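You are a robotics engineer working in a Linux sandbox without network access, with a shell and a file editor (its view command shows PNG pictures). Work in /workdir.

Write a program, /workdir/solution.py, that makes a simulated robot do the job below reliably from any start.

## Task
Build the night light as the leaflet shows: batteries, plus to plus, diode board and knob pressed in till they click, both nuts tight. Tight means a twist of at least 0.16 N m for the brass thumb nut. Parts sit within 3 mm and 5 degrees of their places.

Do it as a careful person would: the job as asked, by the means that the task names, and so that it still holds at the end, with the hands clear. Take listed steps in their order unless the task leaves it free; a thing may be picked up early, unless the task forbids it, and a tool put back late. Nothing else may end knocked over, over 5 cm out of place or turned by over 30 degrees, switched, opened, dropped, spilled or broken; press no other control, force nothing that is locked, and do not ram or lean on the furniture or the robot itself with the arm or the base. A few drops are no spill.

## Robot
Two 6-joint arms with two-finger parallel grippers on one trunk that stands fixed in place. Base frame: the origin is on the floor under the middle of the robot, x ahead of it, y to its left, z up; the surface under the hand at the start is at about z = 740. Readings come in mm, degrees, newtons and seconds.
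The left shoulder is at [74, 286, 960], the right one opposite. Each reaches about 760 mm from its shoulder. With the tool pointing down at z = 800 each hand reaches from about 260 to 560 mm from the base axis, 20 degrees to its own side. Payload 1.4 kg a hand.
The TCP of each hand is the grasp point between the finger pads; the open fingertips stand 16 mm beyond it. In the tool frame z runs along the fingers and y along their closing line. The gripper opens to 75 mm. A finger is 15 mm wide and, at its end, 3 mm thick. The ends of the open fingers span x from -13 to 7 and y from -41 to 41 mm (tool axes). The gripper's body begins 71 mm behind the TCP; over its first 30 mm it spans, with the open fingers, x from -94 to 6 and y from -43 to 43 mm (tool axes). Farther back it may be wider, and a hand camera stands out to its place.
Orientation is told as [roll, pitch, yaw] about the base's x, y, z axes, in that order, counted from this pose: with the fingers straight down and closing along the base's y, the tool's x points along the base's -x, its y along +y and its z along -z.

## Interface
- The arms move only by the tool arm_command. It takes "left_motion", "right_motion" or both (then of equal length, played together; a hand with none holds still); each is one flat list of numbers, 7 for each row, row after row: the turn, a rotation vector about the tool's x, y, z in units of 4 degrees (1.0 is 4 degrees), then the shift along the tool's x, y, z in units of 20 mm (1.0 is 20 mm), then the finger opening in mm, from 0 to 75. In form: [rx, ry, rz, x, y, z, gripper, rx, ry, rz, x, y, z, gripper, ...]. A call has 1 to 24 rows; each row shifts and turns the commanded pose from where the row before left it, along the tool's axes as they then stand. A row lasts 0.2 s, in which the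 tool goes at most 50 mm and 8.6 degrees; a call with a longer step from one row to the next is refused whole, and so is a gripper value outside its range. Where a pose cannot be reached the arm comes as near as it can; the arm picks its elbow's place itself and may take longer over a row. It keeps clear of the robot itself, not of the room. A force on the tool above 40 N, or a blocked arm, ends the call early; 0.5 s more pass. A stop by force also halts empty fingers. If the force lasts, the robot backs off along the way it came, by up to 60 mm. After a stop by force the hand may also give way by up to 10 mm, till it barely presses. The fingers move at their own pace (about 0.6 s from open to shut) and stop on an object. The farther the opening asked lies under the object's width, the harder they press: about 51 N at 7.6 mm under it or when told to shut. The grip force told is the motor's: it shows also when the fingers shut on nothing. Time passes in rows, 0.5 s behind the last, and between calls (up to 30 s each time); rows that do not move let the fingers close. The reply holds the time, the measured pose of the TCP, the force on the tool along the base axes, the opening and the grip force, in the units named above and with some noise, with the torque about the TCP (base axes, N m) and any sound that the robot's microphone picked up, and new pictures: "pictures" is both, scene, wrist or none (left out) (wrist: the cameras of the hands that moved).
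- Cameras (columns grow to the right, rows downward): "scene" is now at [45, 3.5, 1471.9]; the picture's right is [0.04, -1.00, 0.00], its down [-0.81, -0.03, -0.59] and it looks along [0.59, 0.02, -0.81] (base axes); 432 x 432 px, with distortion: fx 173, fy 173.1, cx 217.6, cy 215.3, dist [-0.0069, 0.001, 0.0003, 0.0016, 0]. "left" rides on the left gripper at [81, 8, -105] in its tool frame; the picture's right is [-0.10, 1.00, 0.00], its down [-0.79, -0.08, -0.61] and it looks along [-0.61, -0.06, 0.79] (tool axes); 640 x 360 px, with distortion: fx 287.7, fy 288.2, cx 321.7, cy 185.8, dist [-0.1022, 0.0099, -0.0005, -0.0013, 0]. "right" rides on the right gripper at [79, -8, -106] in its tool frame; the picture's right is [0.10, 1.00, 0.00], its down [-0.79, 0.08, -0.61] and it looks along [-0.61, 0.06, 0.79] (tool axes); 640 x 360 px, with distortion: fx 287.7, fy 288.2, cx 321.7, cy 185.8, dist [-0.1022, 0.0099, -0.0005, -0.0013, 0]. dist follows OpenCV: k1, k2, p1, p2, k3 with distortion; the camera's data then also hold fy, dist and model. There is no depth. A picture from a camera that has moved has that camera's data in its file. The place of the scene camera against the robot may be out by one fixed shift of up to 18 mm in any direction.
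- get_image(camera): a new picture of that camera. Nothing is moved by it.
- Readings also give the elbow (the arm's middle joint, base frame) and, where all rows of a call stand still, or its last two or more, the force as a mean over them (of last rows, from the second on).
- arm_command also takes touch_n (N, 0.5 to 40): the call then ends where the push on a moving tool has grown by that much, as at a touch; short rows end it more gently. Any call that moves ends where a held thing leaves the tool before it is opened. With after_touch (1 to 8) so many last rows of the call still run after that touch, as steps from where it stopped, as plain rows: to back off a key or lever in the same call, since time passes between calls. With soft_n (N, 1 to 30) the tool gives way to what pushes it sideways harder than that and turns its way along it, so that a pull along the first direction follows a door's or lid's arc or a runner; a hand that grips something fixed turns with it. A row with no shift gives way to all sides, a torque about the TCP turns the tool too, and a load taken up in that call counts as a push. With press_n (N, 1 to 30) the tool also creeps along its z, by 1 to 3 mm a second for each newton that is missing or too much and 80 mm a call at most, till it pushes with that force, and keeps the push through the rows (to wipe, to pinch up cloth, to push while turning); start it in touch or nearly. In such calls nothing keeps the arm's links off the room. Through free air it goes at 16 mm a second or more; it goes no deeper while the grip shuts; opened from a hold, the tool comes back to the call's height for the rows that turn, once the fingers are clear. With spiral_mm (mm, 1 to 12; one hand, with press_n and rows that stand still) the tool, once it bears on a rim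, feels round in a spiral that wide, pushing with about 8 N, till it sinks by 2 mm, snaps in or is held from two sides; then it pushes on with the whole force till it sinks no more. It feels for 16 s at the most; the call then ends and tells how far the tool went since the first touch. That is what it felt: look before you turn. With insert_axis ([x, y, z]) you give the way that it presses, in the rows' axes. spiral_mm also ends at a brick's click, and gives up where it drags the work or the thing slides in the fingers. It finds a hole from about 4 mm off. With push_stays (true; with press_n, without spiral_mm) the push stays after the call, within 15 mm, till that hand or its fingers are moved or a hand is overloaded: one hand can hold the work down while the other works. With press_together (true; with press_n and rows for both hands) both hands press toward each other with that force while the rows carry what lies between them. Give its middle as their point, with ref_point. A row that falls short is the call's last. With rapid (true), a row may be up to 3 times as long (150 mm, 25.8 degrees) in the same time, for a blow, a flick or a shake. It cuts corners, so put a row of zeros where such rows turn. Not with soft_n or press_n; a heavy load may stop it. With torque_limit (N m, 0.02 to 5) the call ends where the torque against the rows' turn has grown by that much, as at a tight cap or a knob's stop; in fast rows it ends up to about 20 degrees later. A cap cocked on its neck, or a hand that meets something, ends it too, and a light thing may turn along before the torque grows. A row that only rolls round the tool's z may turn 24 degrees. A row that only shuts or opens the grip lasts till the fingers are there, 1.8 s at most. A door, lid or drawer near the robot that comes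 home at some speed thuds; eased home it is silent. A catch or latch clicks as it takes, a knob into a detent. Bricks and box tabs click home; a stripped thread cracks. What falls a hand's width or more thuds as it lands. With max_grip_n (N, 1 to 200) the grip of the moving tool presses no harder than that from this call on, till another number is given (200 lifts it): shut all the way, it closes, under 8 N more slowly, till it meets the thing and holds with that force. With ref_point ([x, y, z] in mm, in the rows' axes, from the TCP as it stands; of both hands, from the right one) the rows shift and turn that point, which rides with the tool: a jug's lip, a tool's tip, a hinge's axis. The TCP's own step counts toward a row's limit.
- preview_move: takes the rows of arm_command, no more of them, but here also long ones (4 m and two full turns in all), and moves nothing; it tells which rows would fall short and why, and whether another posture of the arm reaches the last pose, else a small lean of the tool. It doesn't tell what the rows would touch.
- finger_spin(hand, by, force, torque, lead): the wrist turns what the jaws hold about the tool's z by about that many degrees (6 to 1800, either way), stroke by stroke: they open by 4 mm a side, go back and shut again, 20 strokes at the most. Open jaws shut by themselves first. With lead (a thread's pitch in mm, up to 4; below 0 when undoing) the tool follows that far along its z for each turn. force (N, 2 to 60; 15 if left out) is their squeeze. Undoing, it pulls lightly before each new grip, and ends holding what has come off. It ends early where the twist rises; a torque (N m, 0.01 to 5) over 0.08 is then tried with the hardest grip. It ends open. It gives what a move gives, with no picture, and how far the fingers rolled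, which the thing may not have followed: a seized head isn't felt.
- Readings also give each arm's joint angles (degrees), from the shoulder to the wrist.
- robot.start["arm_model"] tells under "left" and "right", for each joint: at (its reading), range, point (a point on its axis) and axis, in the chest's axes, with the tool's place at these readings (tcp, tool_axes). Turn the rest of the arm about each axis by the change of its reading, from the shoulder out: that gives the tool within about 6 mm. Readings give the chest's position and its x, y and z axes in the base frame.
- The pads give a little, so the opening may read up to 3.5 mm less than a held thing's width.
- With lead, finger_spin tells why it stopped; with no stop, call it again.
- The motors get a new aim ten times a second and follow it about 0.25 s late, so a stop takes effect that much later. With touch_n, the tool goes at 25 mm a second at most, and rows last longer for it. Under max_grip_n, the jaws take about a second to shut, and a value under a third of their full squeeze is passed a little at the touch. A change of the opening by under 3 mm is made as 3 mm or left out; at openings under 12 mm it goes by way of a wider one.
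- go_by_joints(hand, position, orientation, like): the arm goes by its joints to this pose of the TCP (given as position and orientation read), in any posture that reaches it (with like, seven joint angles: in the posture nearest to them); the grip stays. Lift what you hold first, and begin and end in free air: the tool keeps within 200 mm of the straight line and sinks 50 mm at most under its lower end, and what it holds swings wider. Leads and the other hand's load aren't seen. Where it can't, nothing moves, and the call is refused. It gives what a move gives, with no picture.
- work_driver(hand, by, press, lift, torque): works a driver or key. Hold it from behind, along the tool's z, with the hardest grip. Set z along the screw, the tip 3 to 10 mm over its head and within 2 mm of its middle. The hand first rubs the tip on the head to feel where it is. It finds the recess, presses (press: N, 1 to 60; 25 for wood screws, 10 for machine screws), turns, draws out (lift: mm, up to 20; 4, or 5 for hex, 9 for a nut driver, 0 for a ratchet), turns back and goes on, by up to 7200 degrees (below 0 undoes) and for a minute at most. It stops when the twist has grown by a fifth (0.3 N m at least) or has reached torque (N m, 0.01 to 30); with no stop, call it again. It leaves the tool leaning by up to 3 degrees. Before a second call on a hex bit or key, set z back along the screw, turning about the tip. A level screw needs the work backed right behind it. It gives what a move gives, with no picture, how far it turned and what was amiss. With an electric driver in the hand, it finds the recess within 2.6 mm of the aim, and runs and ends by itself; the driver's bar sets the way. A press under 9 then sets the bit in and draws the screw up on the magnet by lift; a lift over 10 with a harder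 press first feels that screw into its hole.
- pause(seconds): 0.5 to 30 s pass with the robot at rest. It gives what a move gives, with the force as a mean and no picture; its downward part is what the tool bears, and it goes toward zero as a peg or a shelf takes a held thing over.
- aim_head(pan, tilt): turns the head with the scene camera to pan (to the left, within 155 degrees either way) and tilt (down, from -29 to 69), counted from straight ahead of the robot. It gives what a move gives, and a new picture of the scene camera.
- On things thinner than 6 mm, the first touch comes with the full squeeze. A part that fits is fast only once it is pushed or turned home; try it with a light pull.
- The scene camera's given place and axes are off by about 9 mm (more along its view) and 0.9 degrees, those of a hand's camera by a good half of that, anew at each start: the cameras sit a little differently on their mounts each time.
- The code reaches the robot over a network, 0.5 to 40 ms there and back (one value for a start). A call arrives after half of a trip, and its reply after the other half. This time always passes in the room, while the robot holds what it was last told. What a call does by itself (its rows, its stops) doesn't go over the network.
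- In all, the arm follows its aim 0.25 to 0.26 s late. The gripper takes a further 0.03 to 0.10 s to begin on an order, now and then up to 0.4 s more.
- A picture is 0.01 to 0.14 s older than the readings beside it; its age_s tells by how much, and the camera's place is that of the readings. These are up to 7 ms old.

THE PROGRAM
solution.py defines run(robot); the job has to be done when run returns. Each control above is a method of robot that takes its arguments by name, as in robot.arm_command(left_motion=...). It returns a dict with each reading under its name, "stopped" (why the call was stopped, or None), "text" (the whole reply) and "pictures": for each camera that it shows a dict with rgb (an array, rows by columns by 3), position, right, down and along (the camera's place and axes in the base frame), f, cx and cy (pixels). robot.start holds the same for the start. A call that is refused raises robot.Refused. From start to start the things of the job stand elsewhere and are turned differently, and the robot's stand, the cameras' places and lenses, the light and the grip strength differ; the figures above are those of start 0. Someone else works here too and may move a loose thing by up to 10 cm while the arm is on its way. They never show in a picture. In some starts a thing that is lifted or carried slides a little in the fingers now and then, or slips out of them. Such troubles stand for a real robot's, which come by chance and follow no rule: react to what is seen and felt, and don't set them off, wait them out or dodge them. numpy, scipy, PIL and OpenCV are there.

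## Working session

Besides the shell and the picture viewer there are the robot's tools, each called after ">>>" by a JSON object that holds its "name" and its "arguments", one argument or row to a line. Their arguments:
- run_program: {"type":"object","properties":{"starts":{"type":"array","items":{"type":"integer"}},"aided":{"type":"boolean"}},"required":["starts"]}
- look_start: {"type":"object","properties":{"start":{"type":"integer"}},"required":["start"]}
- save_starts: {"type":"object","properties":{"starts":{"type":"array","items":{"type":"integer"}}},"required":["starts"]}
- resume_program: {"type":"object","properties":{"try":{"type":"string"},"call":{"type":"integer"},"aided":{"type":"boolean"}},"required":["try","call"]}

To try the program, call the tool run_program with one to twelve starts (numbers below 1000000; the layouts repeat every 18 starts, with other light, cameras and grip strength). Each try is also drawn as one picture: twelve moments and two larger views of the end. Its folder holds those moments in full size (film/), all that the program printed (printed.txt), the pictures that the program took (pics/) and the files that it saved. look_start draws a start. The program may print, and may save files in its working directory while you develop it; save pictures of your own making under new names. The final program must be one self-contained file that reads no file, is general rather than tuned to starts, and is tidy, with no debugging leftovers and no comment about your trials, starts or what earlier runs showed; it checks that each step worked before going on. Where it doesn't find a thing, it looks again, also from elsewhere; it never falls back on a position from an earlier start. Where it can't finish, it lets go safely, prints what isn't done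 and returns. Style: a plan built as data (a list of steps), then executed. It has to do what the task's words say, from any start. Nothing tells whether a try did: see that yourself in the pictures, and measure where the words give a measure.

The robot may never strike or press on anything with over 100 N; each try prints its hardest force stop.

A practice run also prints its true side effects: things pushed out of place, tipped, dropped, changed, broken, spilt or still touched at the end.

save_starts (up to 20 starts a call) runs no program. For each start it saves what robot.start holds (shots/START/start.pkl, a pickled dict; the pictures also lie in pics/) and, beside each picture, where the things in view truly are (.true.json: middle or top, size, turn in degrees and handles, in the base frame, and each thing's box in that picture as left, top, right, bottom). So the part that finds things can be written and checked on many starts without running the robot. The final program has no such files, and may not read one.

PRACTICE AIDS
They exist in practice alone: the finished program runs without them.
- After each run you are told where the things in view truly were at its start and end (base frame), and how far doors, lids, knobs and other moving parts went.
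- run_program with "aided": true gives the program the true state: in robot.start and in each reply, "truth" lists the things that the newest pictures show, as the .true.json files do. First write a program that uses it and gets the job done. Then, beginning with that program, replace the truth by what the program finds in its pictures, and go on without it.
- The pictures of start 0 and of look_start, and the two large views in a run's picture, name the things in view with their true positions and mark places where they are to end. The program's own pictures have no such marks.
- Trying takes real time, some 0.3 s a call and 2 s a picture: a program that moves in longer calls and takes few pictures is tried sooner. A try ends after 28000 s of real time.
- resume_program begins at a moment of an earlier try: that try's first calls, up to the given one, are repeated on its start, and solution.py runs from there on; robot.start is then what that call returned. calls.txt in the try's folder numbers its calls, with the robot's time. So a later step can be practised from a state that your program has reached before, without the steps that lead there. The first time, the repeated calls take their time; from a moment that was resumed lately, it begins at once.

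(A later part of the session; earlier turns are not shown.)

```bash
cd /workdir && sed -n 261,500p src/m9_plan.py; cat src/z_debug.py
```

```text
                arm.glide(tool, learn=False)
        arm.shut(200)
        if abs(arm.opening - 23) > 3:
            arm.set_grip(42, picture=True)
            raise Trouble("the fingers have missed the nut", None if bench.view(arm).track(self.nut, (1, 1, 2, 0, 0, 0)) else self.nut)
        before = self.yaw
        try:
            self.swing(self.start - self.span, level - 0.3, 1, 16 if height > 1 else 10, torque_limit=torque)
        except Trouble:
            if "torque" not in (arm.reply["stopped"] or ""):
                raise
        self.mount(height - (before - self.yaw) / 360)
        note(f"    stroke {before - self.yaw:.0f} h {height:.1f} {bool(arm.reply['stopped'])}", to_twist(inverse(self.axis) @ arm.pose @ DOWN)[:3], arm.reply[arm.side + "_ft_force"], arm.reply[arm.side + "_torque"], arm.opening, arm.reply[arm.side + "_grip_force"], sounds(arm))  # dbg
        return bool(arm.reply["stopped"])


# ------------------------------------------------------------------- steps

MOVING_COST = 9.0


def fetch(bench, part, seat):
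    """Takes a part in a grip that serves its seat. Gives the landing that is to follow."""
    def goals():
        return bench.base.pose @ seat.places
    if part.holder in bench.arms:
        arm = part.holder
        costs = reach_costs(arm, goals(), [arm.grasp], True, seat.drop + 18, True)[:, 0]
        if arm.grasp.exact and np.isfinite(costs.min()):
            return Landing(bench, arm, seat, seat.places[costs.argmin()])
        bench.put_aside(arm)
    move = bench.carry(part, goals, seat.drop + 18)
    return Landing(bench, move.arm, seat, seat.places[abs(goals() - move.goal).sum((1, 2)).argmin()])


def stack(bench, part, seat):
    """Lowers a part over its posts or into its slot."""
    landing = fetch(bench, part, seat)
    landing.land(landing.lower)
    landing.leave()


def click_in(bench, part, seat):
    """Presses a part into its place till it clicks."""
    landing = fetch(bench, part, seat)
    landing.land(landing.press)
    landing.leave(2 if part.kind is BATTERY else 4)


def start_nut(bench, nut, seat):
    """Sets a nut onto its post and turns it into the thread."""
    landing = fetch(bench, nut, seat)
    spindle = Spindle(bench, landing.arm, nut, seat)
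    landing.place = spindle.place @ rz(yaw_of(inverse(spindle.axis) @ nut_tool(spindle.axis, spindle.start) @ nut.local))
    landing.land(lambda: spindle.takes_thread(landing))
    spindle.mount(THREAD)
    landing.arm.load = None
    return spindle


def return_to_nut(bench, nut, seat):
    """Brings open fingers round a nut that is on its post already."""
    spindle = max((Spindle(bench, arm, nut, seat) for arm in bench.arms), key=lambda spindle: spindle.span)
    arm, height = spindle.arm, np.clip(spindle.height, 0, THREAD)
    if spindle.span < 60:
        raise Trouble("no arm can turn the nut")
    spindle.mount(height)
    bench.travel(arm, nut_tool(spindle.axis, spindle.start, height + 25), grip=42, picture=True)
    bench.look_at_base(arm)
    arm.glide(nut_tool(spindle.axis, spindle.start, height), step=6)
    return spindle


def screw_on(bench, nut, seat):
    """Turns a nut down its post till two strokes in a row have met the torque."""
    on_post = nut.holder not in bench.arms and np.linalg.norm(bench.offset(nut, seat.places[0])[:2]) < 8
    spindle = (return_to_nut if on_post else start_nut)(bench, nut, seat)
    arm, stops = spindle.arm, 0
    while stops < 2:
        if spindle.height < -4:
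            raise Trouble("the nut does not get tight")
        stops = stops + 1 if spindle.stroke(TIGHT if spindle.height > -1.5 else 0.18) else 0
    arm.set_grip(42)
    if spindle.height > 3:
        raise Trouble("the nut jams on its way", nut)
    spindle.mount(0)
    bench.fitted.add(nut)
    arm.glide(shifted(arm.pose, UP * 26), step=7, learn=False, picture=True)
    bench.look_at_base(arm)
    note("  left", truth(bench, arm, nut))  # dbg


def choose_station(bench, steps):
    """The move of the base that serves the steps ahead best, or None if it is as good where it stands."""
    stations = np.r_[bench.base.pose[None], bench.spots(bench.base)]
    standing = [pane for pane in bench.all_of(*PANES) if pane.known]
    cramped = np.maximum(30 - clearance(stations, np.array([(x, 0, 70, 75) for x in (-POST_X, 0, POST_X)]), standing, False), 0) / 15
    ahead = 0
    for step in reversed(steps):
        part = step.part(bench)
        if part.known and part in bench.loose():
            planner, places = bench.planner(part), step.seat.places[:1 if part.kind is NUT else None:3 if part.kind is KNOB else 1]
            costs = np.min([planner.estimate(stations @ place, step.seat.drop + 18) for place in places], 0)
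            here = ahead + np.minimum(costs, 60) + cramped
            note(f"    station {part.name} now {costs[0]:.1f} best {costs.min():.1f}")  # dbg
            ahead = here if step is steps[0] or step.kind in PANES[1:] else np.minimum(here, here.min() + MOVING_COST + 4)
    mover = bench.planner(bench.base)
    costs = mover.taking[:, None] + MOVING_COST + ahead[:, None]
    few = (costs + mover.reach(stations, exact=True)).min((0, 2)).argsort()[:12]
    move = mover.move(costs[:, few] + mover.placing(stations[few], 28), stations[few], True)
    note(f"  station {len(stations)} {to_twist(move.goal)} {ahead[0]:.1f} {move.cost:.1f}")  # dbg
    return move if move.cost < ahead[0] else None


def bring_base_within_reach(bench, steps):
    """Moves the base if that pays, unless the next part is in a hand or lies on it."""
    laden = heights(steps[0].part(bench).position[None], [bench.base])[0] > TABLE_Z
    move = None if laden or any(arm.load for arm in bench.arms) else choose_station(bench, steps)
    if move:
        note(f"  base: {move.arm.side} cost {move.grasp.cost:.1f} final True")  # dbg
        bench.take(bench.base, move)
        bench.lay_down(move.arm, move.goal)
        bench.tried[bench.base].pop()


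# -------------------------------------------------------------------- plan

class Step(NamedTuple):
    text: str
    action: Callable
    kind: Kind
    number: int
    seat: Seat

    def part(self, bench):
        return bench.all_of(self.kind)[self.number]


def seat_of_battery(y):
    return Seat(at(CLIP_X, y, CLIP_FLOOR + 7), (0,), 10.3, [(-25, 0, -7), (25, 0, -7)], 1)


def seat_of_layer(count, turns, top=POST_TOP):
    level, above_posts = DECK + count * LAYER, top - POST_TOP
    return Seat(at(z=level), turns, top - level, [(-POST_X, 0, 0), (POST_X, 0, 0)], above_posts + 3, snug=above_posts)


def seat_of_nut(x):
    return Seat(at(x, 0, DECK + 3 * LAYER), range(0, 360, 30), POST_TOP - DECK - 3 * LAYER, [(0, 0, 0)], -2, 1.8)


def seat_of_pane(y):
    return Seat(at(SLOT_X, y, DECK + 3 * LAYER - 18), (0,), 18, [(-39, 0, 0), (39, 0, 0)], 7.5, strides=(1.5, 0.6), cant=4)


PLAN = [
    Step("first battery, plus to plus", click_in, BATTERY, 0, seat_of_battery(CLIP_Y)),
    Step("second battery, plus to plus", click_in, BATTERY, 1, seat_of_battery(-CLIP_Y)),
    Step("diode board", click_in, DIODE, 0, Seat(at(SLOT_X, 0, DECK), (0, 180), 8.5, [(-35, 0, 0), (35, 0, 0)], 1.5)),
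    Step("walnut frame", stack, WALNUT_FRAME, 0, seat_of_layer(0, (0, 180))),
    Step("white frame", stack, WHITE_FRAME, 0, seat_of_layer(1, (0, 180))),
    Step("top plate", stack, TOP, 0, seat_of_layer(2, (0,), SHAFT_TOP)),
    Step("first nut", screw_on, NUT, 0, seat_of_nut(POST_X)),
    Step("second nut", screw_on, NUT, 1, seat_of_nut(-POST_X)),
    Step("knob", click_in, KNOB, 0, Seat(at(SHAFT_X, 0, 45.5), range(0, 360, 30), 9.5, [(0, 0, 0)])),
    Step("orange pane", stack, ORANGE_PANE, 0, seat_of_pane(-SLOT_PITCH)),
    Step("green pane", stack, GREEN_PANE, 0, seat_of_pane(0)),
    Step("blue pane", stack, BLUE_PANE, 0, seat_of_pane(SLOT_PITCH)),
]
TRIES, TIME_LIMIT = 9, 3000


def recover(bench, trouble, thorough):
    """Gets the hands clear after a mishap, and finds again what may have moved."""
    for arm in bench.arms:
        bench.free(arm)
    lost = getattr(trouble, "lost", None)
    if lost:
        lost.forget()
    for arm in bench.arms:
        if arm.load and arm.load.kind not in PANES and (lost is not bench.base or thorough):
            bench.locate([bench.base])
            bench.put_aside(arm)
    if thorough:
        for thing in bench.loose():
            thing.forget()
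        bench.locate(bench.loose())


def execute(bench, steps):
    """Does the first of the steps, trying anew after mishaps. Tells whether it is done."""
    step, trouble, missing = steps[0], None, False
    part = step.part(bench)
    for count in range(TRIES):
        if count and max(arm.reply["time_s"] for arm in bench.arms) > TIME_LIMIT:
            break
        try:
            note(f"== {step.text} try {count} call {bench.robot.n} t {max(arm.reply['time_s'] for arm in bench.arms):.0f}")  # dbg
            snapshot(bench, len(steps))  # dbg
            if trouble:
                recover(bench, trouble, thorough=missing or count % 3 == 0)
            if part in bench.fitted:
                return True
            if bench.table is None:
                bench.locate(bench.loose())
            bench.locate([bench.base, bench.board, part])
            missed_before, missing = missing, not (bench.base.known and part.known)
            if missing and missed_before:
                break
            if missing:
                raise Trouble(f"the {part.name if bench.base.known else 'base'} is nowhere to be seen")
            bench.measure_table()
            if step.kind not in PANES[1:]:
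                bring_base_within_reach(bench, steps)
            step.action(bench, part, step.seat)
            return True
        except (Trouble, bench.robot.Refused) as mishap:
            trouble = mishap
            print(f"{step.text}: {trouble}")
            note(f"TROUBLE call {bench.robot.n}: {trouble}")  # dbg
    return part in bench.fitted


def withdraw(bench):
    """Lays down whatever is still held and takes the hands away."""
    for arm in bench.arms:
        for action in (bench.free, bench.put_aside, bench.park):
            with contextlib.suppress(Trouble, bench.robot.Refused):
                if arm.load if action == bench.put_aside else not arm.parked:
                    action(arm)


def run(robot):
    bench, steps = Bench(robot), list(PLAN)
    while steps and execute(bench, steps):
        steps.pop(0)
    withdraw(bench)
    print("Not done: " + "; ".join(step.text for step in steps) if steps else "The night light is built.")


# ---- development only
import pickle as _pickle, traceback as _tb, re as _re, sys as _sys
np.set_printoptions(precision=2, suppress=True, linewidth=200)
CALLS = [0]
_notes = open('notes.txt', 'w')
def note(*a): print(*a, file=_notes, flush=True)
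_FULL = {'base': 'night light base', 'white frame': 'white acrylic frame', 'top plate': 'slotted top plate', 'knob': 'dimmer knob', 'battery': 'blue battery', 'nut': 'brass thumb nut', 'orange pane': 'orange acrylic pane', 'green pane': 'green acrylic pane', 'blue pane': 'blue acrylic pane'}
def truth(b, a, part):
    if not b.robot.truth: return ''
    if not a.reply.get('pictures'): a.play([a.command], picture=True)
    T = b.robot.truth
    c = [t for t in T if t['name'] == _FULL.get(part.name, part.name)]; B = b.robot.true_base
    if not c or B is None: return ''
    t = min(c, key=lambda t: np.linalg.norm(np.array(t['centre']) - part.position))
    return f"TRUE {moved(inverse(at(*B['centre'][:2], 743, B['yaw'])), t['centre'])} yaw {wrapped(t['yaw'] - B['yaw'])} tilt {t['tilt']} base {B['centre']} {B['yaw']}"
def sounds(a): return [l for l in a.reply['text'].split('\n') if not _re.match(r'(left|right|time|chest|head)', l)]
SNAPS = {}
def snapshot(b, left):
    who = [None, *b.arms, *b.things]; ix = lambda x: [i for i, w in enumerate(who) if w is x][0]
    arms = [{k: (ix(v) if k == 'load' else v and dict(vars(v)) if k == 'grasp' else {a: c for a, c in v.items() if a != 'pictures'} if k == 'reply' else v) for k, v in vars(a).items() if k not in ('robot', 'belief')} for a in b.arms]
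    SNAPS[b.robot.n] = _pickle.dumps(dict(P=b.belief.P, arms=arms, left=left, table=b.table, fitted=[ix(t) for t in b.fitted], homes={ix(t): T for t, T in getattr(b, 'homes', {}).items()},
        stage=STAGES.index(b.base.kind), lies=[(0 if t.kind is t.kind.upright else 1 if t.kind.spins is None else 2, t.dropped) for t in b.things], things=[(ix(t.holder), t.local, t.known) for t in b.things]))
def restore(robot, start, blob):
    S = _pickle.loads(blob); robot.start = start; b = Bench(robot); who = [None, *b.arms, *b.things]
    b.belief.P[:] = S['P']; b.table = S['table']; b.fitted = {who[i] for i in S['fitted']}; b.homes = {who[i]: T for i, T in S['homes'].items()}; b.base.kind = STAGES[S['stage']]
    for a, d in zip(b.arms, S['arms']):
        vars(a).update(d); a.load = who[d['load']]
        if d['grasp']: a.grasp = Grasp.__new__(Grasp); vars(a.grasp).update(d['grasp'])
    for t, (h, T, k) in zip(b.things, S['things']): t.holder, t.local, t.known = who[h], T, k
    for t, (k, d) in zip(b.things, S.get('lies', [])): t.kind, t.dropped = t.kind if not k else (ON_SIDE, UPSIDE_DOWN)[k - 1][t.kind], d
    for t in b.all_of(*PANES):
        if t.holder is None and t.known: t.put(t.pose, IN_SLOT, b.board)
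    if b.table: b.measure_table()
    return b, S['left']
def unpack(r): return dict(r, pictures={k: dict(p, rgb=cv2.imdecode(np.frombuffer(p['rgb'], np.uint8), 1)) for k, p in r['pictures'].items()})
class Recorder:
    def __init__(s, robot):
        s._r, s.start, s.Refused, s.log, s.truth, s.n, s.first, s.true_base = robot, robot.start, robot.Refused, [], [], 0, 0, None
        s._note('start', {}, robot.start)
    def _note(s, name, kw, r):
        c = {k: v for k, v in r.items() if k != 'pictures'}
        c['pictures'] = {k: dict(p, rgb=cv2.imencode('.png', p['rgb'], [cv2.IMWRITE_PNG_COMPRESSION, 1])[1].tobytes()) for k, p in (r.get('pictures') or {}).items()}
        s.log.append((name, kw, c)); s.n = CALLS[0] = len(s.log) - 1
        if r.get('truth'):
            s.truth = r['truth']; s.true_base = ([t for t in s.truth if t['name'] == 'night light base'] or [s.true_base])[0]
    def __getattr__(s, name):
        def call(**kw):
            try: r = getattr(s._r, name)(**kw)
            except s.Refused as e:
                s.log.append((name, kw, str(e))); s.n += 1; raise
            s._note(name, kw, r)
            if r.get('time_s', 0) > CAP: raise RuntimeError('time cap')
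            return r
        return call
import time as _time
_run = run
RESUME, START, CAP = None, [None], 1900
def resumed(rec):
    path, call, count = RESUME
    START[0], snaps = _pickle.load(open(path, 'rb'))
    bench, left = restore(rec, unpack(START[0]), snaps[call]); steps = list(PLAN)[-left:]
    while steps and count and execute(bench, steps): steps.pop(0); count -= 1
    snapshot(bench, len(steps))
    if count: withdraw(bench)
def run(robot):
    rec = Recorder(robot)
    try: resumed(rec) if RESUME else _run(rec)
    except Exception: note(_tb.format_exc()); print('EXC', _tb.format_exc()[-300:])
    finally: note('cpu', _time.process_time()); _pickle.dump(rec.log, open('log.pkl', 'wb')); _pickle.dump((START[0] or rec.log[0][2], SNAPS), open('snaps.pkl', 'wb'))
```

```bash
cd /workdir && cat src/m6_planner.py
```

```text
# ---------------------------------------------------------------- planning

TIP = np.array([1.5, 0.0, 16.3])
RELAY_COST = 7.0
# How far the pane board is drawn when a pane stands beyond the reach of an upright hand.
DRAW = np.array([-43.0, 0.0, 0.0])
# Elbow angles under which the arm seats nothing, and under which its small steps become jerky.
STEADY_ELBOW, SURE_ELBOW = 33.0, 56.0
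# How far each finger may stand off a part on the way in, and what a narrow gap costs.
GAPS = np.array([(8, 0), (5, 1), (3.2, 3)])


def wall_kind(front, corners):
    """The space in which the leaflet may stand: behind a front line, except round the corners of things."""
    steps = [(corners[abs(corners[:, 1] - y) < 130, 0].max(initial=front), (y - 50, y + 50)) for y in range(-700, 701, 100)]
    return Kind("leaflet", [], [box((x + back, 1100), ys, (0, top)) for x, ys in steps for back, top in ((25, 60), (60, 400))])


def hand_spheres(opening):
    """Centres and radii of spheres that cover the hand, in the tool's frame."""
    spheres = []
    for z, back, thick in ((14.8, -3, 3), (9, -8, 4.2), (1, -15, 5.5), (-10, -25, 7.5), (-22, -36, 11), (-36, -50, 17)):
        radius = thick / 2
        for x in np.linspace(7 - radius, back + radius * 0.4, int((7 - back) / (thick + 1)) + 2):
            spheres += [(x, way * (opening / 2 + radius), z, radius) for way in (1, -1)]
    wide = max(50, opening / 2 + 28) - 17
    spheres += [(x, y, -66, 19) for x in (-82, -58, -34, -10) for y in np.linspace(-wide, wide, 5)]
    spheres += [(x, y, z, 8) for x in (-90, -1) for y in np.linspace(-42, 42, 7) for z in (-58, -76)]
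    spheres += [(-44, 0, z, 32) for z in (-100, -130)] + [(-44, 0, -180, 52), (80, 0, -107, 28), (30, 0, -118, 14)]
    return np.array(spheres)


def load_spheres(solids, in_tool, pitch=12):
    """Spheres that cover the boxes of a held part, in the tool's frame."""
    spheres = []
    for low, high in solids:
        radius = min(high - low) / 2
        ticks = [np.linspace(a + radius, b - radius, int((b - a - 2 * radius) / pitch + 0.99) + 1) for a, b in zip(low, high)]
        spheres += [(*moved(in_tool, p), radius) for p in itertools.product(*ticks)]
    return np.array(spheres)


def clearance(tools, spheres, things, table=True):
    """For each tool pose, the least gap between the spheres and the things or the table."""
    tools = np.reshape(tools, (-1, 4, 4))
    centres = spheres[:, :3] @ tools[:, :3, :3].transpose(0, 2, 1) + tools[:, None, :3, 3]
    gaps = centres[..., 2] - TABLE_Z if table else np.full(centres.shape[:2], 99.0)
    for thing in things:
        if thing.known:
            local = moved(inverse(thing.pose), centres)
            solids = thing.kind.solids
            near = np.maximum(thing.kind.low - local, local - thing.kind.high).max(-1) < spheres[:, 3] + 30
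            outside = np.maximum(solids[:, 0] - local[near][:, None], local[near][:, None] - solids[:, 1])
            gap = np.linalg.norm(np.maximum(outside, 0), axis=-1) + np.minimum(outside.max(-1), 0)
            gaps[near] = np.minimum(gaps[near], gap.min(-1, initial=99))
    return np.minimum((gaps - spheres[:, 3]).min(1), 30)


def between(start, goal, step=1.0):
    """Joint angles from one posture to another, about 30 mm or 7 degrees times step apart."""
    count = int((abs(goal - start) / (3.5, 4, 5, 6, 7, 7.5)).max() / step) + 1
    return np.linspace(start, goal, count + 1)[1:]


def raised(sign, joints, height, back=0):
    """A posture with the tool so much higher and farther back; it is drawn back more and tipped outward if need be."""
    tool = chain(sign, joints)[0]
    outward = unit((tool[:3, 3] - shoulder(sign)) * (1, 1, 0))
    for effort in range(12):
        T = shifted(tool, (0, 0, height) - outward * (back + 8 * effort))
        T[:3, :3] = pose(turn=np.cross(outward, (0, 0, 2.5 * effort)))[:3, :3] @ T[:3, :3]
        q = joints_for(sign, T)
        if joint_room(q) > 4:
            return q
    return joints


def lifts(sign, joints):
    """Postures over a posture, each with about its distance: raised, drawn back, or swung up about the shoulder."""
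    ways = ((30, 0), (70, 0), (120, 0), (180, 0), (120, 70), (160, 130))
    swung = [(9 * angle, joints - angle * SHOULDER) for angle in (7, 13, 20)]
    return ([(0, joints)] + [(sum(way), raised(sign, joints, *way)) for way in ways]
            + [(height, q) for height, q in swung if q[1] > JOINT_LOW[1]])


def route(arm, goal, things):
    """A path of true joint angles to the goal that keeps the hand and its load clear."""
    spheres = hand_spheres(max(arm.opening, arm.grip))
    if arm.load:
        spheres = np.r_[spheres, load_spheres(arm.load.kind.solids, arm.load.local)]
        things = [thing for thing in things if arm.load not in (thing, thing.holder)]
    start = arm.joints
    ends = arm.chain(np.array([start, goal]))[0]
    end_gaps = clearance(ends, spheres, things)

    def spare(a, b):
        """By how much a leg exceeds the gap wanted, which grows with the distance from both ends."""
        path = between(a, b, 0.5)
        tools = arm.chain(path)[0]
        wanted = np.minimum(end_gaps - 2 + 0.2 * np.linalg.norm(tools[:, None, :3, 3] - ends[:, :3, 3], axis=2), 25).min(1)
        gaps, stand = clearance(tools, spheres, things), stand_gap(arm.sign, path - arm.bias(arm.motors), 8)
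        return min((gaps - wanted).min(), 7 * (gaps - np.minimum(wanted, 0)).min(), 5 * stand.min())
    ups, downs = ([(height, q, spare(end, q)) for height, q in lifts(arm.sign, end)] for end in (start, goal))
    best, corners = -15, None
    for (_, a, leaving), (_, b, arriving) in sorted(itertools.product(ups, downs), key=lambda pair: pair[0][0] + pair[1][0]):
        if best < min(leaving, arriving, 0) and (least := min(leaving, arriving, spare(a, b))) > best:
            best, corners = least, [start, a, b, goal]
    if not corners:
        raise Trouble(f"there is no free way for the {arm.side} arm")
    legs = [(a, b) for a, b in itertools.pairwise(corners) if abs(a - b).max() > 0.01] or [(start, goal)]
    return np.concatenate([between(a, b, 0.8 if arm.load else 1.0) for a, b in legs])


class Grasp:
    """A pose of the tool in a part's frame, with the part's width between the pads.

    The part is drawn out upward, or along the fingers if slanted. Only exact grasps serve to seat it.
    """

    tips = False

    def __init__(self, tip, yaw, tilt, width, cost=0.0, lean=0.0, exact=True, slanted=False):
        lifted = np.add(tip, (0, 0, 5.4 * abs(np.sin(tilt * RAD))))
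        self.square = at(*lifted, yaw) @ DOWN @ ry(tilt) @ pose(-TIP)
        self.tool = at(*lifted, yaw) @ rx(lean) @ DOWN @ ry(tilt) @ pose(-TIP)
        self.away, self.laid = -self.tool[:3, 2] if slanted else UP, self.square
        self.width, self.exact, self.lean = width, exact, lean
        self.cost = cost + abs(tilt) / 12 + (tilt / 30) ** 2 + abs(lean) / 2

    def bearing(self, point):
        """The angle from the fingers' direction at which the hand's camera sees a point of the part."""
        x, _, z = moved(inverse(self.tool), point) - (80, 0, -105)
        return np.arctan2(-x, z) / RAD


class TippingGrasp(Grasp):
    """Takes a fallen round part with the hand tilted as far as the table allows, to lay it down tilted the other way."""

    tips = True

    def __init__(self, kind, yaw, way):
        radius = kind.upright.high[0]
        super().__init__((0, 0, 0), yaw, 0, 2 * radius + 0.5)
        levels = (radius, 8) if kind.spins is None else (7, radius + 1)
        self.tool, self.laid = (at(z=z, yaw=turn + 90 * (1 - way)) @ DOWN @ ry(tilt) @ pose(2.5 * UP - TIP)
                                for z, turn, tilt in zip(levels, (yaw, 0), (32, -45)[::way]))
        self.square = self.tool


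@functools.cache
def grasps_for(kind, fine=False):
    """The ways in which a kind of part may be taken; for round parts in tight corners there are finer steps."""
    sides, tilts = (0, 180), (0, -10, 10, -20, 20, -30, 30, -40, 40)
    if kind in STAGES:
        return [Grasp((x, 0, SLATE_TOP + 1), yaw, tilt, 58, abs(x) / 10) for x in (0, -15, 15) for yaw in sides for tilt in tilts]
    if kind in LAYERS:
        grasps = [Grasp((x, 0, 2), yaw, tilt, 58, abs(x) / 40)
                  for x in (0, -40, 40, -55, 55, -70, 70, -85, 85, -100, 100) for yaw in sides for tilt in tilts]
        for grasp in grasps:
            bearing = min((grasp.bearing((x, 0, LAYER)) for x in (-POST_X, POST_X)), key=lambda angle: abs(angle - 28))
            grasp.exact = 9 < bearing < 51 and abs(grasp.tool[0, 3]) < 95
            grasp.cost += 2.5 * (bearing > 35)
            if kind is TOP:
                # The plate hides the base, but for the end that the camera sees beyond it.
                grasp.cost += 0.4 * max(11 - min(grasp.bearing((x, 0, -45)) for x in (-125, 125)), 0)
        grasps += [Grasp((x, 0, 2), yaw, tilt, 58, 2 + abs(x) / 20, lean, exact=False)
                   for x in (0, -50, 50) for yaw in sides for tilt in tilts[:5] for lean in (-9, 9)]
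        if kind is not TOP:
            grasps += [Grasp((x, y, 2), yaw, tilt, 25, 4 + abs(y) / 10, exact=False, slanted=True)
                       for x in (-104.5, 104.5) for y in (0, -12, 12) for yaw in (-90, 90) for tilt in tilts + (-50, 50)]
        return grasps
    if kind is DIODE:
        return [Grasp((x, 0, 2.5), yaw, tilt, 42, abs(x) / 10, exact=abs(x) < 20)
                for x in (0, -12, 12, -35, 35) for yaw in sides for tilt in tilts]
    if kind is BATTERY:
        return ([Grasp((x, 0, -3.5), yaw, tilt, 14, abs(x) / 20 + (abs(x) == 15), exact=abs(x) < 18)
                 for x in (0, -13, 13, -15, 15, -20, 20) for yaw in sides for tilt in tilts]
                + [Grasp((0, 0, -4), yaw, tilt, 50, 1, exact=False) for yaw in (-90, 90) for tilt in tilts])
    if kind in UPSIDE_DOWN.values():
        return grasps_for(kind.upright, fine) + [TippingGrasp(kind, yaw, way) for yaw in range(0, 360, 15) for way in (1, -1)]
    if kind in ON_SIDE.values():
        return ([Grasp((0, 0, kind.high[1] - 6), yaw, tilt, 2 * kind.high[1] + 0.5) for yaw in sides for tilt in tilts]
                + [Grasp((0, 0, 4), yaw, tilt, 14, 2) for yaw in (-90, 90) for tilt in tilts]
                + [TippingGrasp(kind, 0, way) for way in (1, -1)])
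    if kind in (NUT, KNOB):
        width, steepest = (23.5, 0) if kind is NUT else (20, 20)
        ways = (range(0, 360, 6), range(-42, 43, 3), (0, -9, 9, -18, 18)) if fine else (range(0, 360, 15), tilts, (0,))
        return [Grasp((0, 0, 2.5 + abs(lean) / 4), yaw, tilt, width, 0, lean, abs(tilt) <= steepest and not lean, abs(tilt) > 15)
                for yaw, tilt, lean in itertools.product(*ways)]
    grasps = [Grasp((x, 0, 0.72 * kind.high[2] - 3), yaw, tilt, 4, abs(x) / 10) for x in (0, -8, 8) for yaw in sides for tilt in tilts]
    for grasp in grasps:
        grasp.cost += 0.5 * max(10 - min(grasp.bearing((x, 0, 18)) for x in (-46, 46)), 0)
    return grasps + [Grasp((0, 0, kind.high[2] - 15), yaw, tilt, 4, lean=lean, exact=False)
                     for yaw in sides for tilt in tilts[:5] for lean in (-5, 5, -9, 9, -13, 13, -18, 18)]


def approach(grasps, distance, placing=False):
    """For each grasp, the tool's pose in the part's frame at a distance along its way in."""
    tools = np.array([grasp.laid if placing else grasp.tool for grasp in grasps])
    return shifted(tools, distance * np.array([grasp.away for grasp in grasps]))


def reach_costs(arm, poses, grasps, placing, lift=28, seating=False):
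    """For each pose of a part and each grasp, the cost of being near the arm's limits; infinite beyond them."""
    low, high = (np.reshape(poses, (-1, 1, 4, 4)) @ approach(grasps, distance, placing) for distance in (0, lift))
    room = np.minimum(arm.room(low, 50, STEADY_ELBOW) if seating else arm.room(low, 20 if placing else 10), arm.room(high))
    stretch = (0.35 if seating else 0.15) * np.maximum(SURE_ELBOW - arm.joints_for(low)[..., 2], 0)
    return np.where(room > 3, 0.3 * np.maximum(14 - room, 0) + stretch, np.inf)


def nut_tool(place, yaws, height=0.0):
    """Tool poses that hold a nut at a height over its place, for places and yaws of any leading shape."""
    return place @ hinge((0, 0, height + 4.5), 2, np.asarray(yaws, float)) @ DOWN @ pose(-TIP)


def sweeps(arm, places, things=()):
    """For each place of a nut, the yaw from which the arm can turn it on, and by how many degrees."""
    yaws = np.arange(0, 360, 10)
    tools = nut_tool(places[:, None], yaws)
    free = arm.room(tools, 25, STEADY_ELBOW - 3) > 8
    if things:
        free &= clearance(tools, hand_spheres(44), things).reshape(free.shape) > 3
    run, runs = np.zeros(len(places)), []
    for column in np.tile(free, 2).T:
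        run = (run + 1) * column
        runs.append(run)
    return np.argmax(runs, 0) * 10.0, np.clip(np.max(runs, 0) - 1, 0, 22) * 10


def finger_room(part_pose, grasps, placing, gap, things, distances):
    """For each grasp, how far the hand stays from things at some distances along its way in, with a gap at each pad."""
    tools = part_pose @ np.stack([approach(grasps, distance, placing) for distance in distances], 1)
    openings, spare = np.minimum([grasp.width + 2 * gap for grasp in grasps], 75), np.zeros(len(grasps))
    for opening in set(openings):
        spare[openings == opening] = clearance(tools[openings == opening], hand_spheres(opening), things).reshape(-1, len(distances)).min(1)
    return spare


def crowding(part_pose, grasps, placing, gap, things):
    """For each grasp, the cost of the open hand being near things on its way in; infinite if it hits them."""
    spare = finger_room(part_pose, grasps, placing, gap, things, (2.5, 14, 28))
    return np.where(spare < -3, np.inf, np.maximum(3 - spare, 0) + 6 * np.maximum(0.5 - spare, 0))


class Move:
    """One carry: who takes a part how, how wide the fingers open for it, and where it goes."""

    def __init__(self, arm, grasp, gap, goal, cost, final=True):
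        self.arm, self.grasp, self.gap, self.goal, self.cost, self.final = arm, grasp, gap, goal, cost, final

    def likeness(self, grasp):
        """A cost for taking the part in much the same way again."""
        return 4.0 * np.exp(-(to_twist(inverse(self.grasp.tool) @ grasp.tool) ** 2).sum() / 25 ** 2)


class Planner:
    """Finds the carry that takes a part to one of its goals, or to a spot from which it can get there."""

    def __init__(self, arms, part, things, failures=()):
        self.arms, self.part = arms, part
        self.others = [thing for thing in things if thing is not part]
        self.around, self.failures = things if part.kind in STAGES else self.others, failures
        self.rate(grasps_for(part.kind))
        if part.kind.spins == 2 and self.taking.min() > 6:
            self.rate(grasps_for(part.kind, fine=True))
            self.rate(grasps_for(part.kind) + [self.grasps[g] for g in self.taking.min(0).argsort()[:40]])

    def rate(self, grasps):
        """Works out the costs by arm and grasp of taking the part, and how wide the fingers open for each grasp."""
        part, self.grasps = self.part, grasps
        self.own, self.gaps = np.array([grasp.cost for grasp in grasps]), np.zeros(len(grasps))
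        self.taking = np.array([reach_costs(arm, part.pose, grasps, False)[0] for arm in self.arms]) + self.own
        usable = np.flatnonzero(np.isfinite(self.taking).any(0))
        for chunk in np.array_split(usable, len(usable) // 500 + 1) if len(usable) else []:
            some = [grasps[g] for g in chunk]
            costs = [crowding(part.pose, some, False, gap, self.around) + extra for gap, extra in GAPS]
            shutting = np.clip(0.8 - finger_room(part.pose, some, False, 1, self.around, (0,)), 0, 1.5)
            self.taking[:, chunk] += np.min(costs, 0) + 6 * shutting
            self.gaps[chunk] = GAPS[np.argmin(costs, 0), 0]
        for failure in self.failures:
            self.taking[self.arms.index(failure.arm), usable] += [failure.likeness(grasps[g]) for g in usable]

    def reach(self, poses, lift=28, exact=False):
        """Costs by arm, pose and grasp of holding the part there."""
        usable = np.flatnonzero([grasp.exact or not exact for grasp in self.grasps])
        costs = np.full((len(self.arms), len(poses), len(self.grasps)), np.inf)
        for arm, table in zip(self.arms, costs):
            table[:, usable] = reach_costs(arm, poses, [self.grasps[g] for g in usable], True, lift, exact)
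        return costs

    def estimate(self, goals, lift=28):
        """For each goal, roughly the cost of getting the part there, be it in one carry or in two."""
        costs = self.reach(goals, lift, True) + self.turning(goals)
        later = min(self.taking.min(), 30)
        if self.part.kind in PANES:
            later = np.array([reach_costs(arm, shifted(self.part.pose, DRAW), self.grasps, False)[0] for arm in self.arms])
        return (costs + np.minimum(self.taking, self.own + RELAY_COST + later)[:, None]).min((0, 2))

    def turning(self, goals):
        """Costs by arm and goal of the strokes that a nut needs there."""
        if self.part.kind is not NUT:
            return 0
        spans = np.array([sweeps(arm, goals)[1] for arm in self.arms])[..., None]
        return np.where(spans >= 90, 1200 / np.maximum(spans, 1) - 5, np.inf)

    def placing(self, goals, lift):
        """Costs by arm, goal and grasp, with the clearance at the goals."""
        costs = self.reach(goals, lift, True) + self.turning(goals)
        for n, goal in enumerate(goals):
            usable = np.flatnonzero(np.isfinite(costs[:, n]).any(0))
            if len(usable):
                costs[:, n, usable] += crowding(goal, [self.grasps[g] for g in usable], True, 2, self.others)
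        return costs

    def move(self, costs, goals, final):
        a, n, g = np.unravel_index(costs.argmin(), costs.shape)
        return Move(self.arms[a], self.grasps[g], self.gaps[g], goals[n], costs[a, n, g], final)

    def plan(self, goals, lift, spots):
        """Spots is called for the poses in which the part could be laid down on the way."""
        placing = self.placing(goals, lift)
        best = self.move(self.taking[:, None] + placing, goals, True)
        if self.part.kind in PANES:
            if not np.isfinite(best.cost):
                best = self.move(self.taking[:, None], shifted(self.part.pose, DRAW)[None], False)
        elif best.cost > RELAY_COST:
            spots = spots()
            reach = self.reach(spots)
            first = self.taking[:, None] + reach
            second = np.minimum((reach + self.own + placing.min(1)[:, None]).min((0, 2)), 60)
            rest = second + np.linalg.norm(spots[:, :3, 3] - (self.part.position + goals[0][:3, 3]) / 2, axis=1) / 200 + RELAY_COST
            for n in (first.min((0, 2)) + rest).argsort()[:200]:
                if not first[:, n].min() + rest[n] < best.cost:
                    break
                costs, cheapest = np.full_like(first[:, :1], np.inf), first[:, n].min(0).argsort()[:8]
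                costs[:, 0, cheapest] = first[:, n, cheapest] + crowding(spots[n], [self.grasps[g] for g in cheapest], True, 5, self.others)
                best = min(best, self.move(costs + rest[n], spots[n:n + 1], False), key=lambda move: move.cost)
        if not np.isfinite(best.cost):
            raise Trouble(f"no arm can take the {self.part.name} to its place")
        return best

    def tipping(self, spots):
        """The carry that tips a fallen round part over, or else takes it to a spot where that can be done."""
        def costs_at_spots(grasps, placing):
            crowded = [crowding(spot, grasps, placing, 5, self.others) for spot in spots]
            return np.array([reach_costs(arm, spots, grasps, placing) for arm in self.arms]) + crowded
        costs = np.full((len(self.arms), len(spots), len(self.grasps)), np.inf)
        for tips, kind in ((True, self.part.kind.tipped), (False, self.part.kind)):
            few = [g for g in self.taking.min(0).argsort() if self.grasps[g].tips == tips][:5]
            rest = np.linalg.norm(spots[:, :3, 3] - self.part.position, axis=1) / 200 + (not tips) * RELAY_COST
            if kind is not kind.upright:
                rest += costs_at_spots([TippingGrasp(kind, 0, way) for way in (1, -1)], False).min((0, 2))
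            costs[..., few] = self.taking[:, None, few] + costs_at_spots([self.grasps[g] for g in few], True) + rest[:, None]
        if not np.isfinite(costs.min()):
            raise Trouble(f"no arm can turn the {self.part.name} over")
        return self.move(costs, spots, False)
```

```bash
cd /workdir && cat tools/rs.py tools/core.py tools/pics.py tools/ovl.py; grep -n "VIEWS\|END" runs/042_start314/notes.txt
```

```text
from core import *
import core, io, contextlib as _c
Z=open('/workdir/src/z_debug.py').read(); ZS=Z[Z.index('SNAPS = {}'):Z.index('class Recorder')]
def rundir(run): return glob.glob('/workdir/runs/'+run+'*')[0]
def from_snap(run,stop,hook=None,verbose=False):
    """replays the run's own code from the last snapshot before stop; returns globals, bench"""
    d=rundir(run); G={'__name__':'sol','_pickle':pickle}; exec(compile(open(d+'/solution.py').read().split('# ---- development only')[0],'sol','exec'),G); exec(ZS,G)
    for l in open(d+'/solution.py'):
        if l.startswith('PLAN[:]'): exec(l,G)
    G['note']=(lambda *a:print(*a,file=sys.stderr)) if verbose else (lambda *a:None); G['CALLS']=[0]; G['sounds']=lambda a:''; G['snapshot']=lambda *a:None
    G['truth']=lambda b,a,p:(a.reply.get('pictures') or a.play([a.command],picture=True)) and '' if b.robot.log[0][2].get('truth') else ''
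    if hook: hook(G)
    start,snaps=pickle.load(open(d+'/snaps.pkl','rb')); notes=open(d+'/notes.txt').read()
    import re; firsts=[int(x) for x in re.findall(r'try 0 call (\d+)',notes)]
    call=max(c for c in snaps if c<stop and c in firsts); R=Replay(d,stop); R.n=call
    b,left=G['restore'](R,G['unpack'](start),snaps[call])
    try:
        with _c.redirect_stdout(io.StringIO()): G['execute'](b,list(G['PLAN'])[-left:])
    except EndOfLog: pass
    return G,b,R
def current(run,call):
    """bench of the current source at a snapshot"""
    d=rundir(run); G=vars(core); G['_pickle']=pickle; exec(ZS,G); start,snaps=pickle.load(open(d+'/snaps.pkl','rb')); R=Replay(d); R.n=call
    return G['restore'](R,G['unpack'](start),snaps[call])[0],R
def feed(b,R,to):
    """gives the arms the logged readings up to a call"""
    while R.n<to:
        R.n+=1; n,kw,r=R.log[R.n]
        if isinstance(r,str): continue
        side=kw.get('hand') or kw.get('camera') or ('left' if 'left_motion' in kw else 'right'); a=b.arms[side=='right']
        if n=='get_image': a.reply['pictures']=R.get(R.n)['pictures']
        else: a.reply=R.get(R.n); a.take_reading(a.reply)
    return a
import glob,pickle,sys,time,json
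sys.path.insert(0,'/workdir/tools')
for _f in sorted(glob.glob('/workdir/src/m[0-9]*.py')): exec(compile(open(_f).read(),_f,'exec'))
CALLS=[0]
def note(*a): pass
np.set_printoptions(precision=2,suppress=True,linewidth=200)
def save(fn,rgb): cv2.imwrite(fn,np.ascontiguousarray(rgb[...,::-1]))
def grid(ims,cols):
    h=max(i.shape[0] for i in ims); w=max(i.shape[1] for i in ims); M=np.zeros(((len(ims)+cols-1)//cols*h,cols*w,3),np.uint8)
    for k,i in enumerate(ims): M[(k//cols)*h:(k//cols)*h+i.shape[0],(k%cols)*w:(k%cols)*w+i.shape[1]]=i
    return M
def overlay(v,things,s=2,crop=None,size=None):
    o=cv2.resize(v.rgb,None,fx=s,fy=s,interpolation=cv2.INTER_CUBIC); U=[]
    for t in things:
        rel=inverse(v.source.camera)@t.pose; e=v.visible_edges(t,rel)
        if len(e)==0: continue
        px,n=v.outline(e,rel,0); tg,st=v.snap(px,n,e[:,9:],2); ok=(st>1.5)&(abs(((tg-px)*n).sum(1))<.8); U.append(px)
        for u,k in zip(px,ok): cv2.circle(o,(int((u[0]+.5)*s),int((u[1]+.5)*s)),1 if s>1.6 else 0,(0,255,0) if k else (255,0,0),-1)
    if size and U:
        c=(np.concatenate(U).min(0)+np.concatenate(U).max(0))/2*s; x0=int(np.clip(c[0]-size[0]/2,0,o.shape[1]-size[0])); y0=int(np.clip(c[1]-size[1]/2,0,o.shape[0]-size[1])); o=o[y0:y0+size[1],x0:x0+size[0]]
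    if crop: o=o[int(crop[1]*s):int(crop[3]*s),int(crop[0]*s):int(crop[2]*s)]
    return np.ascontiguousarray(o)
KINDS={'night light base':BASE,'walnut frame':WALNUT_FRAME,'white acrylic frame':WHITE_FRAME,'slotted top plate':TOP,'diode board':DIODE,'dimmer knob':KNOB,'blue battery':BATTERY,'brass thumb nut':NUT,'orange acrylic pane':ORANGE_PANE,'green acrylic pane':GREEN_PANE,'blue acrylic pane':BLUE_PANE}
def truth_pose(t):
    c=t['centre']; n=t['name']
    if n=='night light base': return at(c[0],c[1],743,t['yaw'])
    return at(c[0],c[1],c[2]-(0 if n=='blue battery' else t['size'][2]/2),t['yaw'])
class EndOfLog(BaseException): pass
class Replay:
    class Refused(Exception): pass
    def __init__(s,d,stop=None):
        s.log=pickle.load(open(d+'/log.pkl','rb')); s.n=0; s.stop=stop; s.start=s.get(0)
    def get(s,i):
        r=s.log[i][2]
        if isinstance(r,str): raise s.Refused(r)
        return dict(r,pictures={k:dict(p,rgb=cv2.imdecode(np.frombuffer(p['rgb'],np.uint8),1)) for k,p in r['pictures'].items()})
    def __getattr__(s,name):
        def call(**kw):
            s.n+=1
            if s.n>=len(s.log) or (s.stop and s.n>s.stop): raise EndOfLog()
            if s.log[s.n][0]!=name: print('DIVERGED',s.n,name,s.log[s.n][0]); raise EndOfLog()
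            return s.get(s.n)
        return call
def replay_to(d,stop,hook=None):
    """run the run's own solution.py against its log up to a call; returns its globals and the locals of its frames"""
    d=glob.glob('/workdir/runs/'+d+'*')[0]; G={'__name__':'sol'}; src=open(d+'/solution.py').read().split('# ---- development only')[0]; exec(compile(src,'sol','exec'),G)
    if hook: hook(G)
    R=Replay(d,stop); import io,contextlib; loc={}
    try:
        with contextlib.redirect_stdout(io.StringIO()): G['run'](R)
    except EndOfLog:
        tb=sys.exc_info()[2]
        while tb:
            for k,v in tb.tb_frame.f_locals.items(): loc.setdefault(k,v)
            tb=tb.tb_next
    return G,loc,R
def free_fit(v,thing,sig=(3,3,3,2,2,2)):
    """pose in camera, from this picture alone"""
    B=v.source.belief; P=B.P.copy(); thing.belief.P[thing.slot,thing.slot]+=np.diag(np.array(sig,float)**2); f=v.fit(thing); B.P[:]=P; return f
class Cam:
    def __init__(s,d): s.lens=d['lens']; s.camera=inverse(d['rel'])
def mkview(d):
    v=View(Cam(d),d['im'],[]); v.free=np.unpackbits(d['free']).reshape(360,640); return v
def rect(v,T,z,xr,yr,s):
    X,Y=np.meshgrid(np.arange(xr[0],xr[1],1/s),np.arange(yr[1],yr[0],-1/s)); P=moved(T,np.stack([X,Y,X*0+z],-1)); px=v.pixels(P)
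    o=sample(v.rgb,px,cv2.INTER_CUBIC).astype(np.float32); o[sample(v.free,px)==0]=np.nan; return o
def ticks(o,xr,yr,s,d=10):
    o=np.ascontiguousarray(o)
    for x in range(int(xr[0]),int(xr[1]),d): p=int((x-xr[0])*s); cv2.line(o,(p,0),(p,6),(255,0,0)); cv2.putText(o,str(x),(p-10,16),0,.35,(255,255,0))
    for y in range(int(yr[0]),int(yr[1]),d): p=int((yr[1]-y)*s); cv2.line(o,(0,p),(6,p),(255,0,0)); cv2.putText(o,str(y),(8,p+4),0,.35,(255,255,0))
    return o
# pics.py run cols scale crop(x0,y0,x1,y1|-) idx...   montage of logged pictures by call index
from core import *
R=Replay(glob.glob('/workdir/runs/'+sys.argv[1]+'*')[0]); cols=int(sys.argv[2]); sc=float(sys.argv[3]); crop=[0,0,640,360] if sys.argv[4]=='-' else [int(x) for x in sys.argv[4].split(',')]
have=[i for i,l in enumerate(R.log) if not isinstance(l[2],str) and l[2]['pictures']]; out=[]
for a in sys.argv[5:]:
    idx=[i for i in have if int(a.split(':')[0])<=i<=int(a.split(':')[1])] if ':' in a else [min(have,key=lambda i:abs(i-int(a)))]
    for i in idx:
        for k,p in R.get(i)['pictures'].items():
            o=cv2.resize(p['rgb'][crop[1]:crop[3],crop[0]:crop[2]],None,fx=sc,fy=sc,interpolation=cv2.INTER_CUBIC if sc>1 else cv2.INTER_AREA)
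            o=(255*(o/255.)**.8).astype(np.uint8); cv2.putText(o,f'{i}{k[0]}',(2,12),0,.45,(255,0,0),1); out.append(o)
save('/workdir/view/a.png',grid(out,cols))
# ovl.py run cols scale crop|- call... : replays the run's own solution and draws the belief after the looks at these calls
from rs import *
run,cols,sc=sys.argv[1],int(sys.argv[2]),float(sys.argv[3]); crop=None if sys.argv[4]=='-' else [int(x) for x in sys.argv[4].split(',')]
calls=[int(a) for a in sys.argv[5:]]; ims={}
def hook(G):
    tr=G['View'].track
    def track(v,thing,*a,**k):
        r=tr(v,thing,*a,**k); n=v.source.robot.n
        if n in calls:
            o=overlay(v,[t for t in v.things if t.known],sc,crop); cv2.putText(o,str(n),(2,12),0,.45,(255,0,0),1); ims[n]=o
        return r
    G['View'].track=track
for n in sorted(calls)[::-1]:
    if n not in ims: from_snap(run,n,hook)
save('/workdir/view/a.png',grid([ims[n] for n in calls if n in ims],cols))
91:VIEWS nut side 190 55 [324.95  47.44 739.84  -0.     0.   120.13]
92:  END 65 [([234.0, 441.0, 761.0], 79.0, 0), ([325.0, 45.0, 752.0], 30.0, 90)]
93:VIEWS nut side 290 65 [324.95  47.44 739.84  -0.     0.   120.13]
94:  END 71 [([234.0, 441.0, 761.0], 79.0, 0), ([325.0, 45.0, 752.0], 30.0, 90)]
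105:VIEWS nut down 190 86 [327.7   49.61 739.98  -0.     0.    30.02]
106:  END 92 [([234.0, 441.0, 761.0], 79.0, 0), ([326.0, 47.0, 747.0], -90.0, 180)]
107:VIEWS nut down 290 92 [327.7   49.61 739.98  -0.     0.    30.02]
108:  END 98 [([234.0, 441.0, 761.0], 79.0, 0), ([326.0, 47.0, 747.0], -90.0, 180)]
129:VIEWS nut up 190 131 [352.48  51.23 739.96   0.    -0.    30.3 ]
130:  END 141 [([234.0, 441.0, 761.0], 79.0, 0), ([353.0, 49.0, 747.0], 132.0, 0)]
141:VIEWS knob side 190 160 [350.82 -24.64 739.96   0.    -0.    60.07]
142:  END 166 [([352.0, -28.0, 750.0], -30.0, 90)]
143:VIEWS knob side 290 166 [350.82 -24.64 739.96   0.    -0.    60.07]
144:  END 172 [([352.0, -28.0, 750.0], -30.0, 90)]
149:VIEWS knob unknown 190 180 [350.82 -24.64 739.96   0.    -0.    60.07]
150:  END 186 [([352.0, -28.0, 750.0], -30.0, 90)]
```

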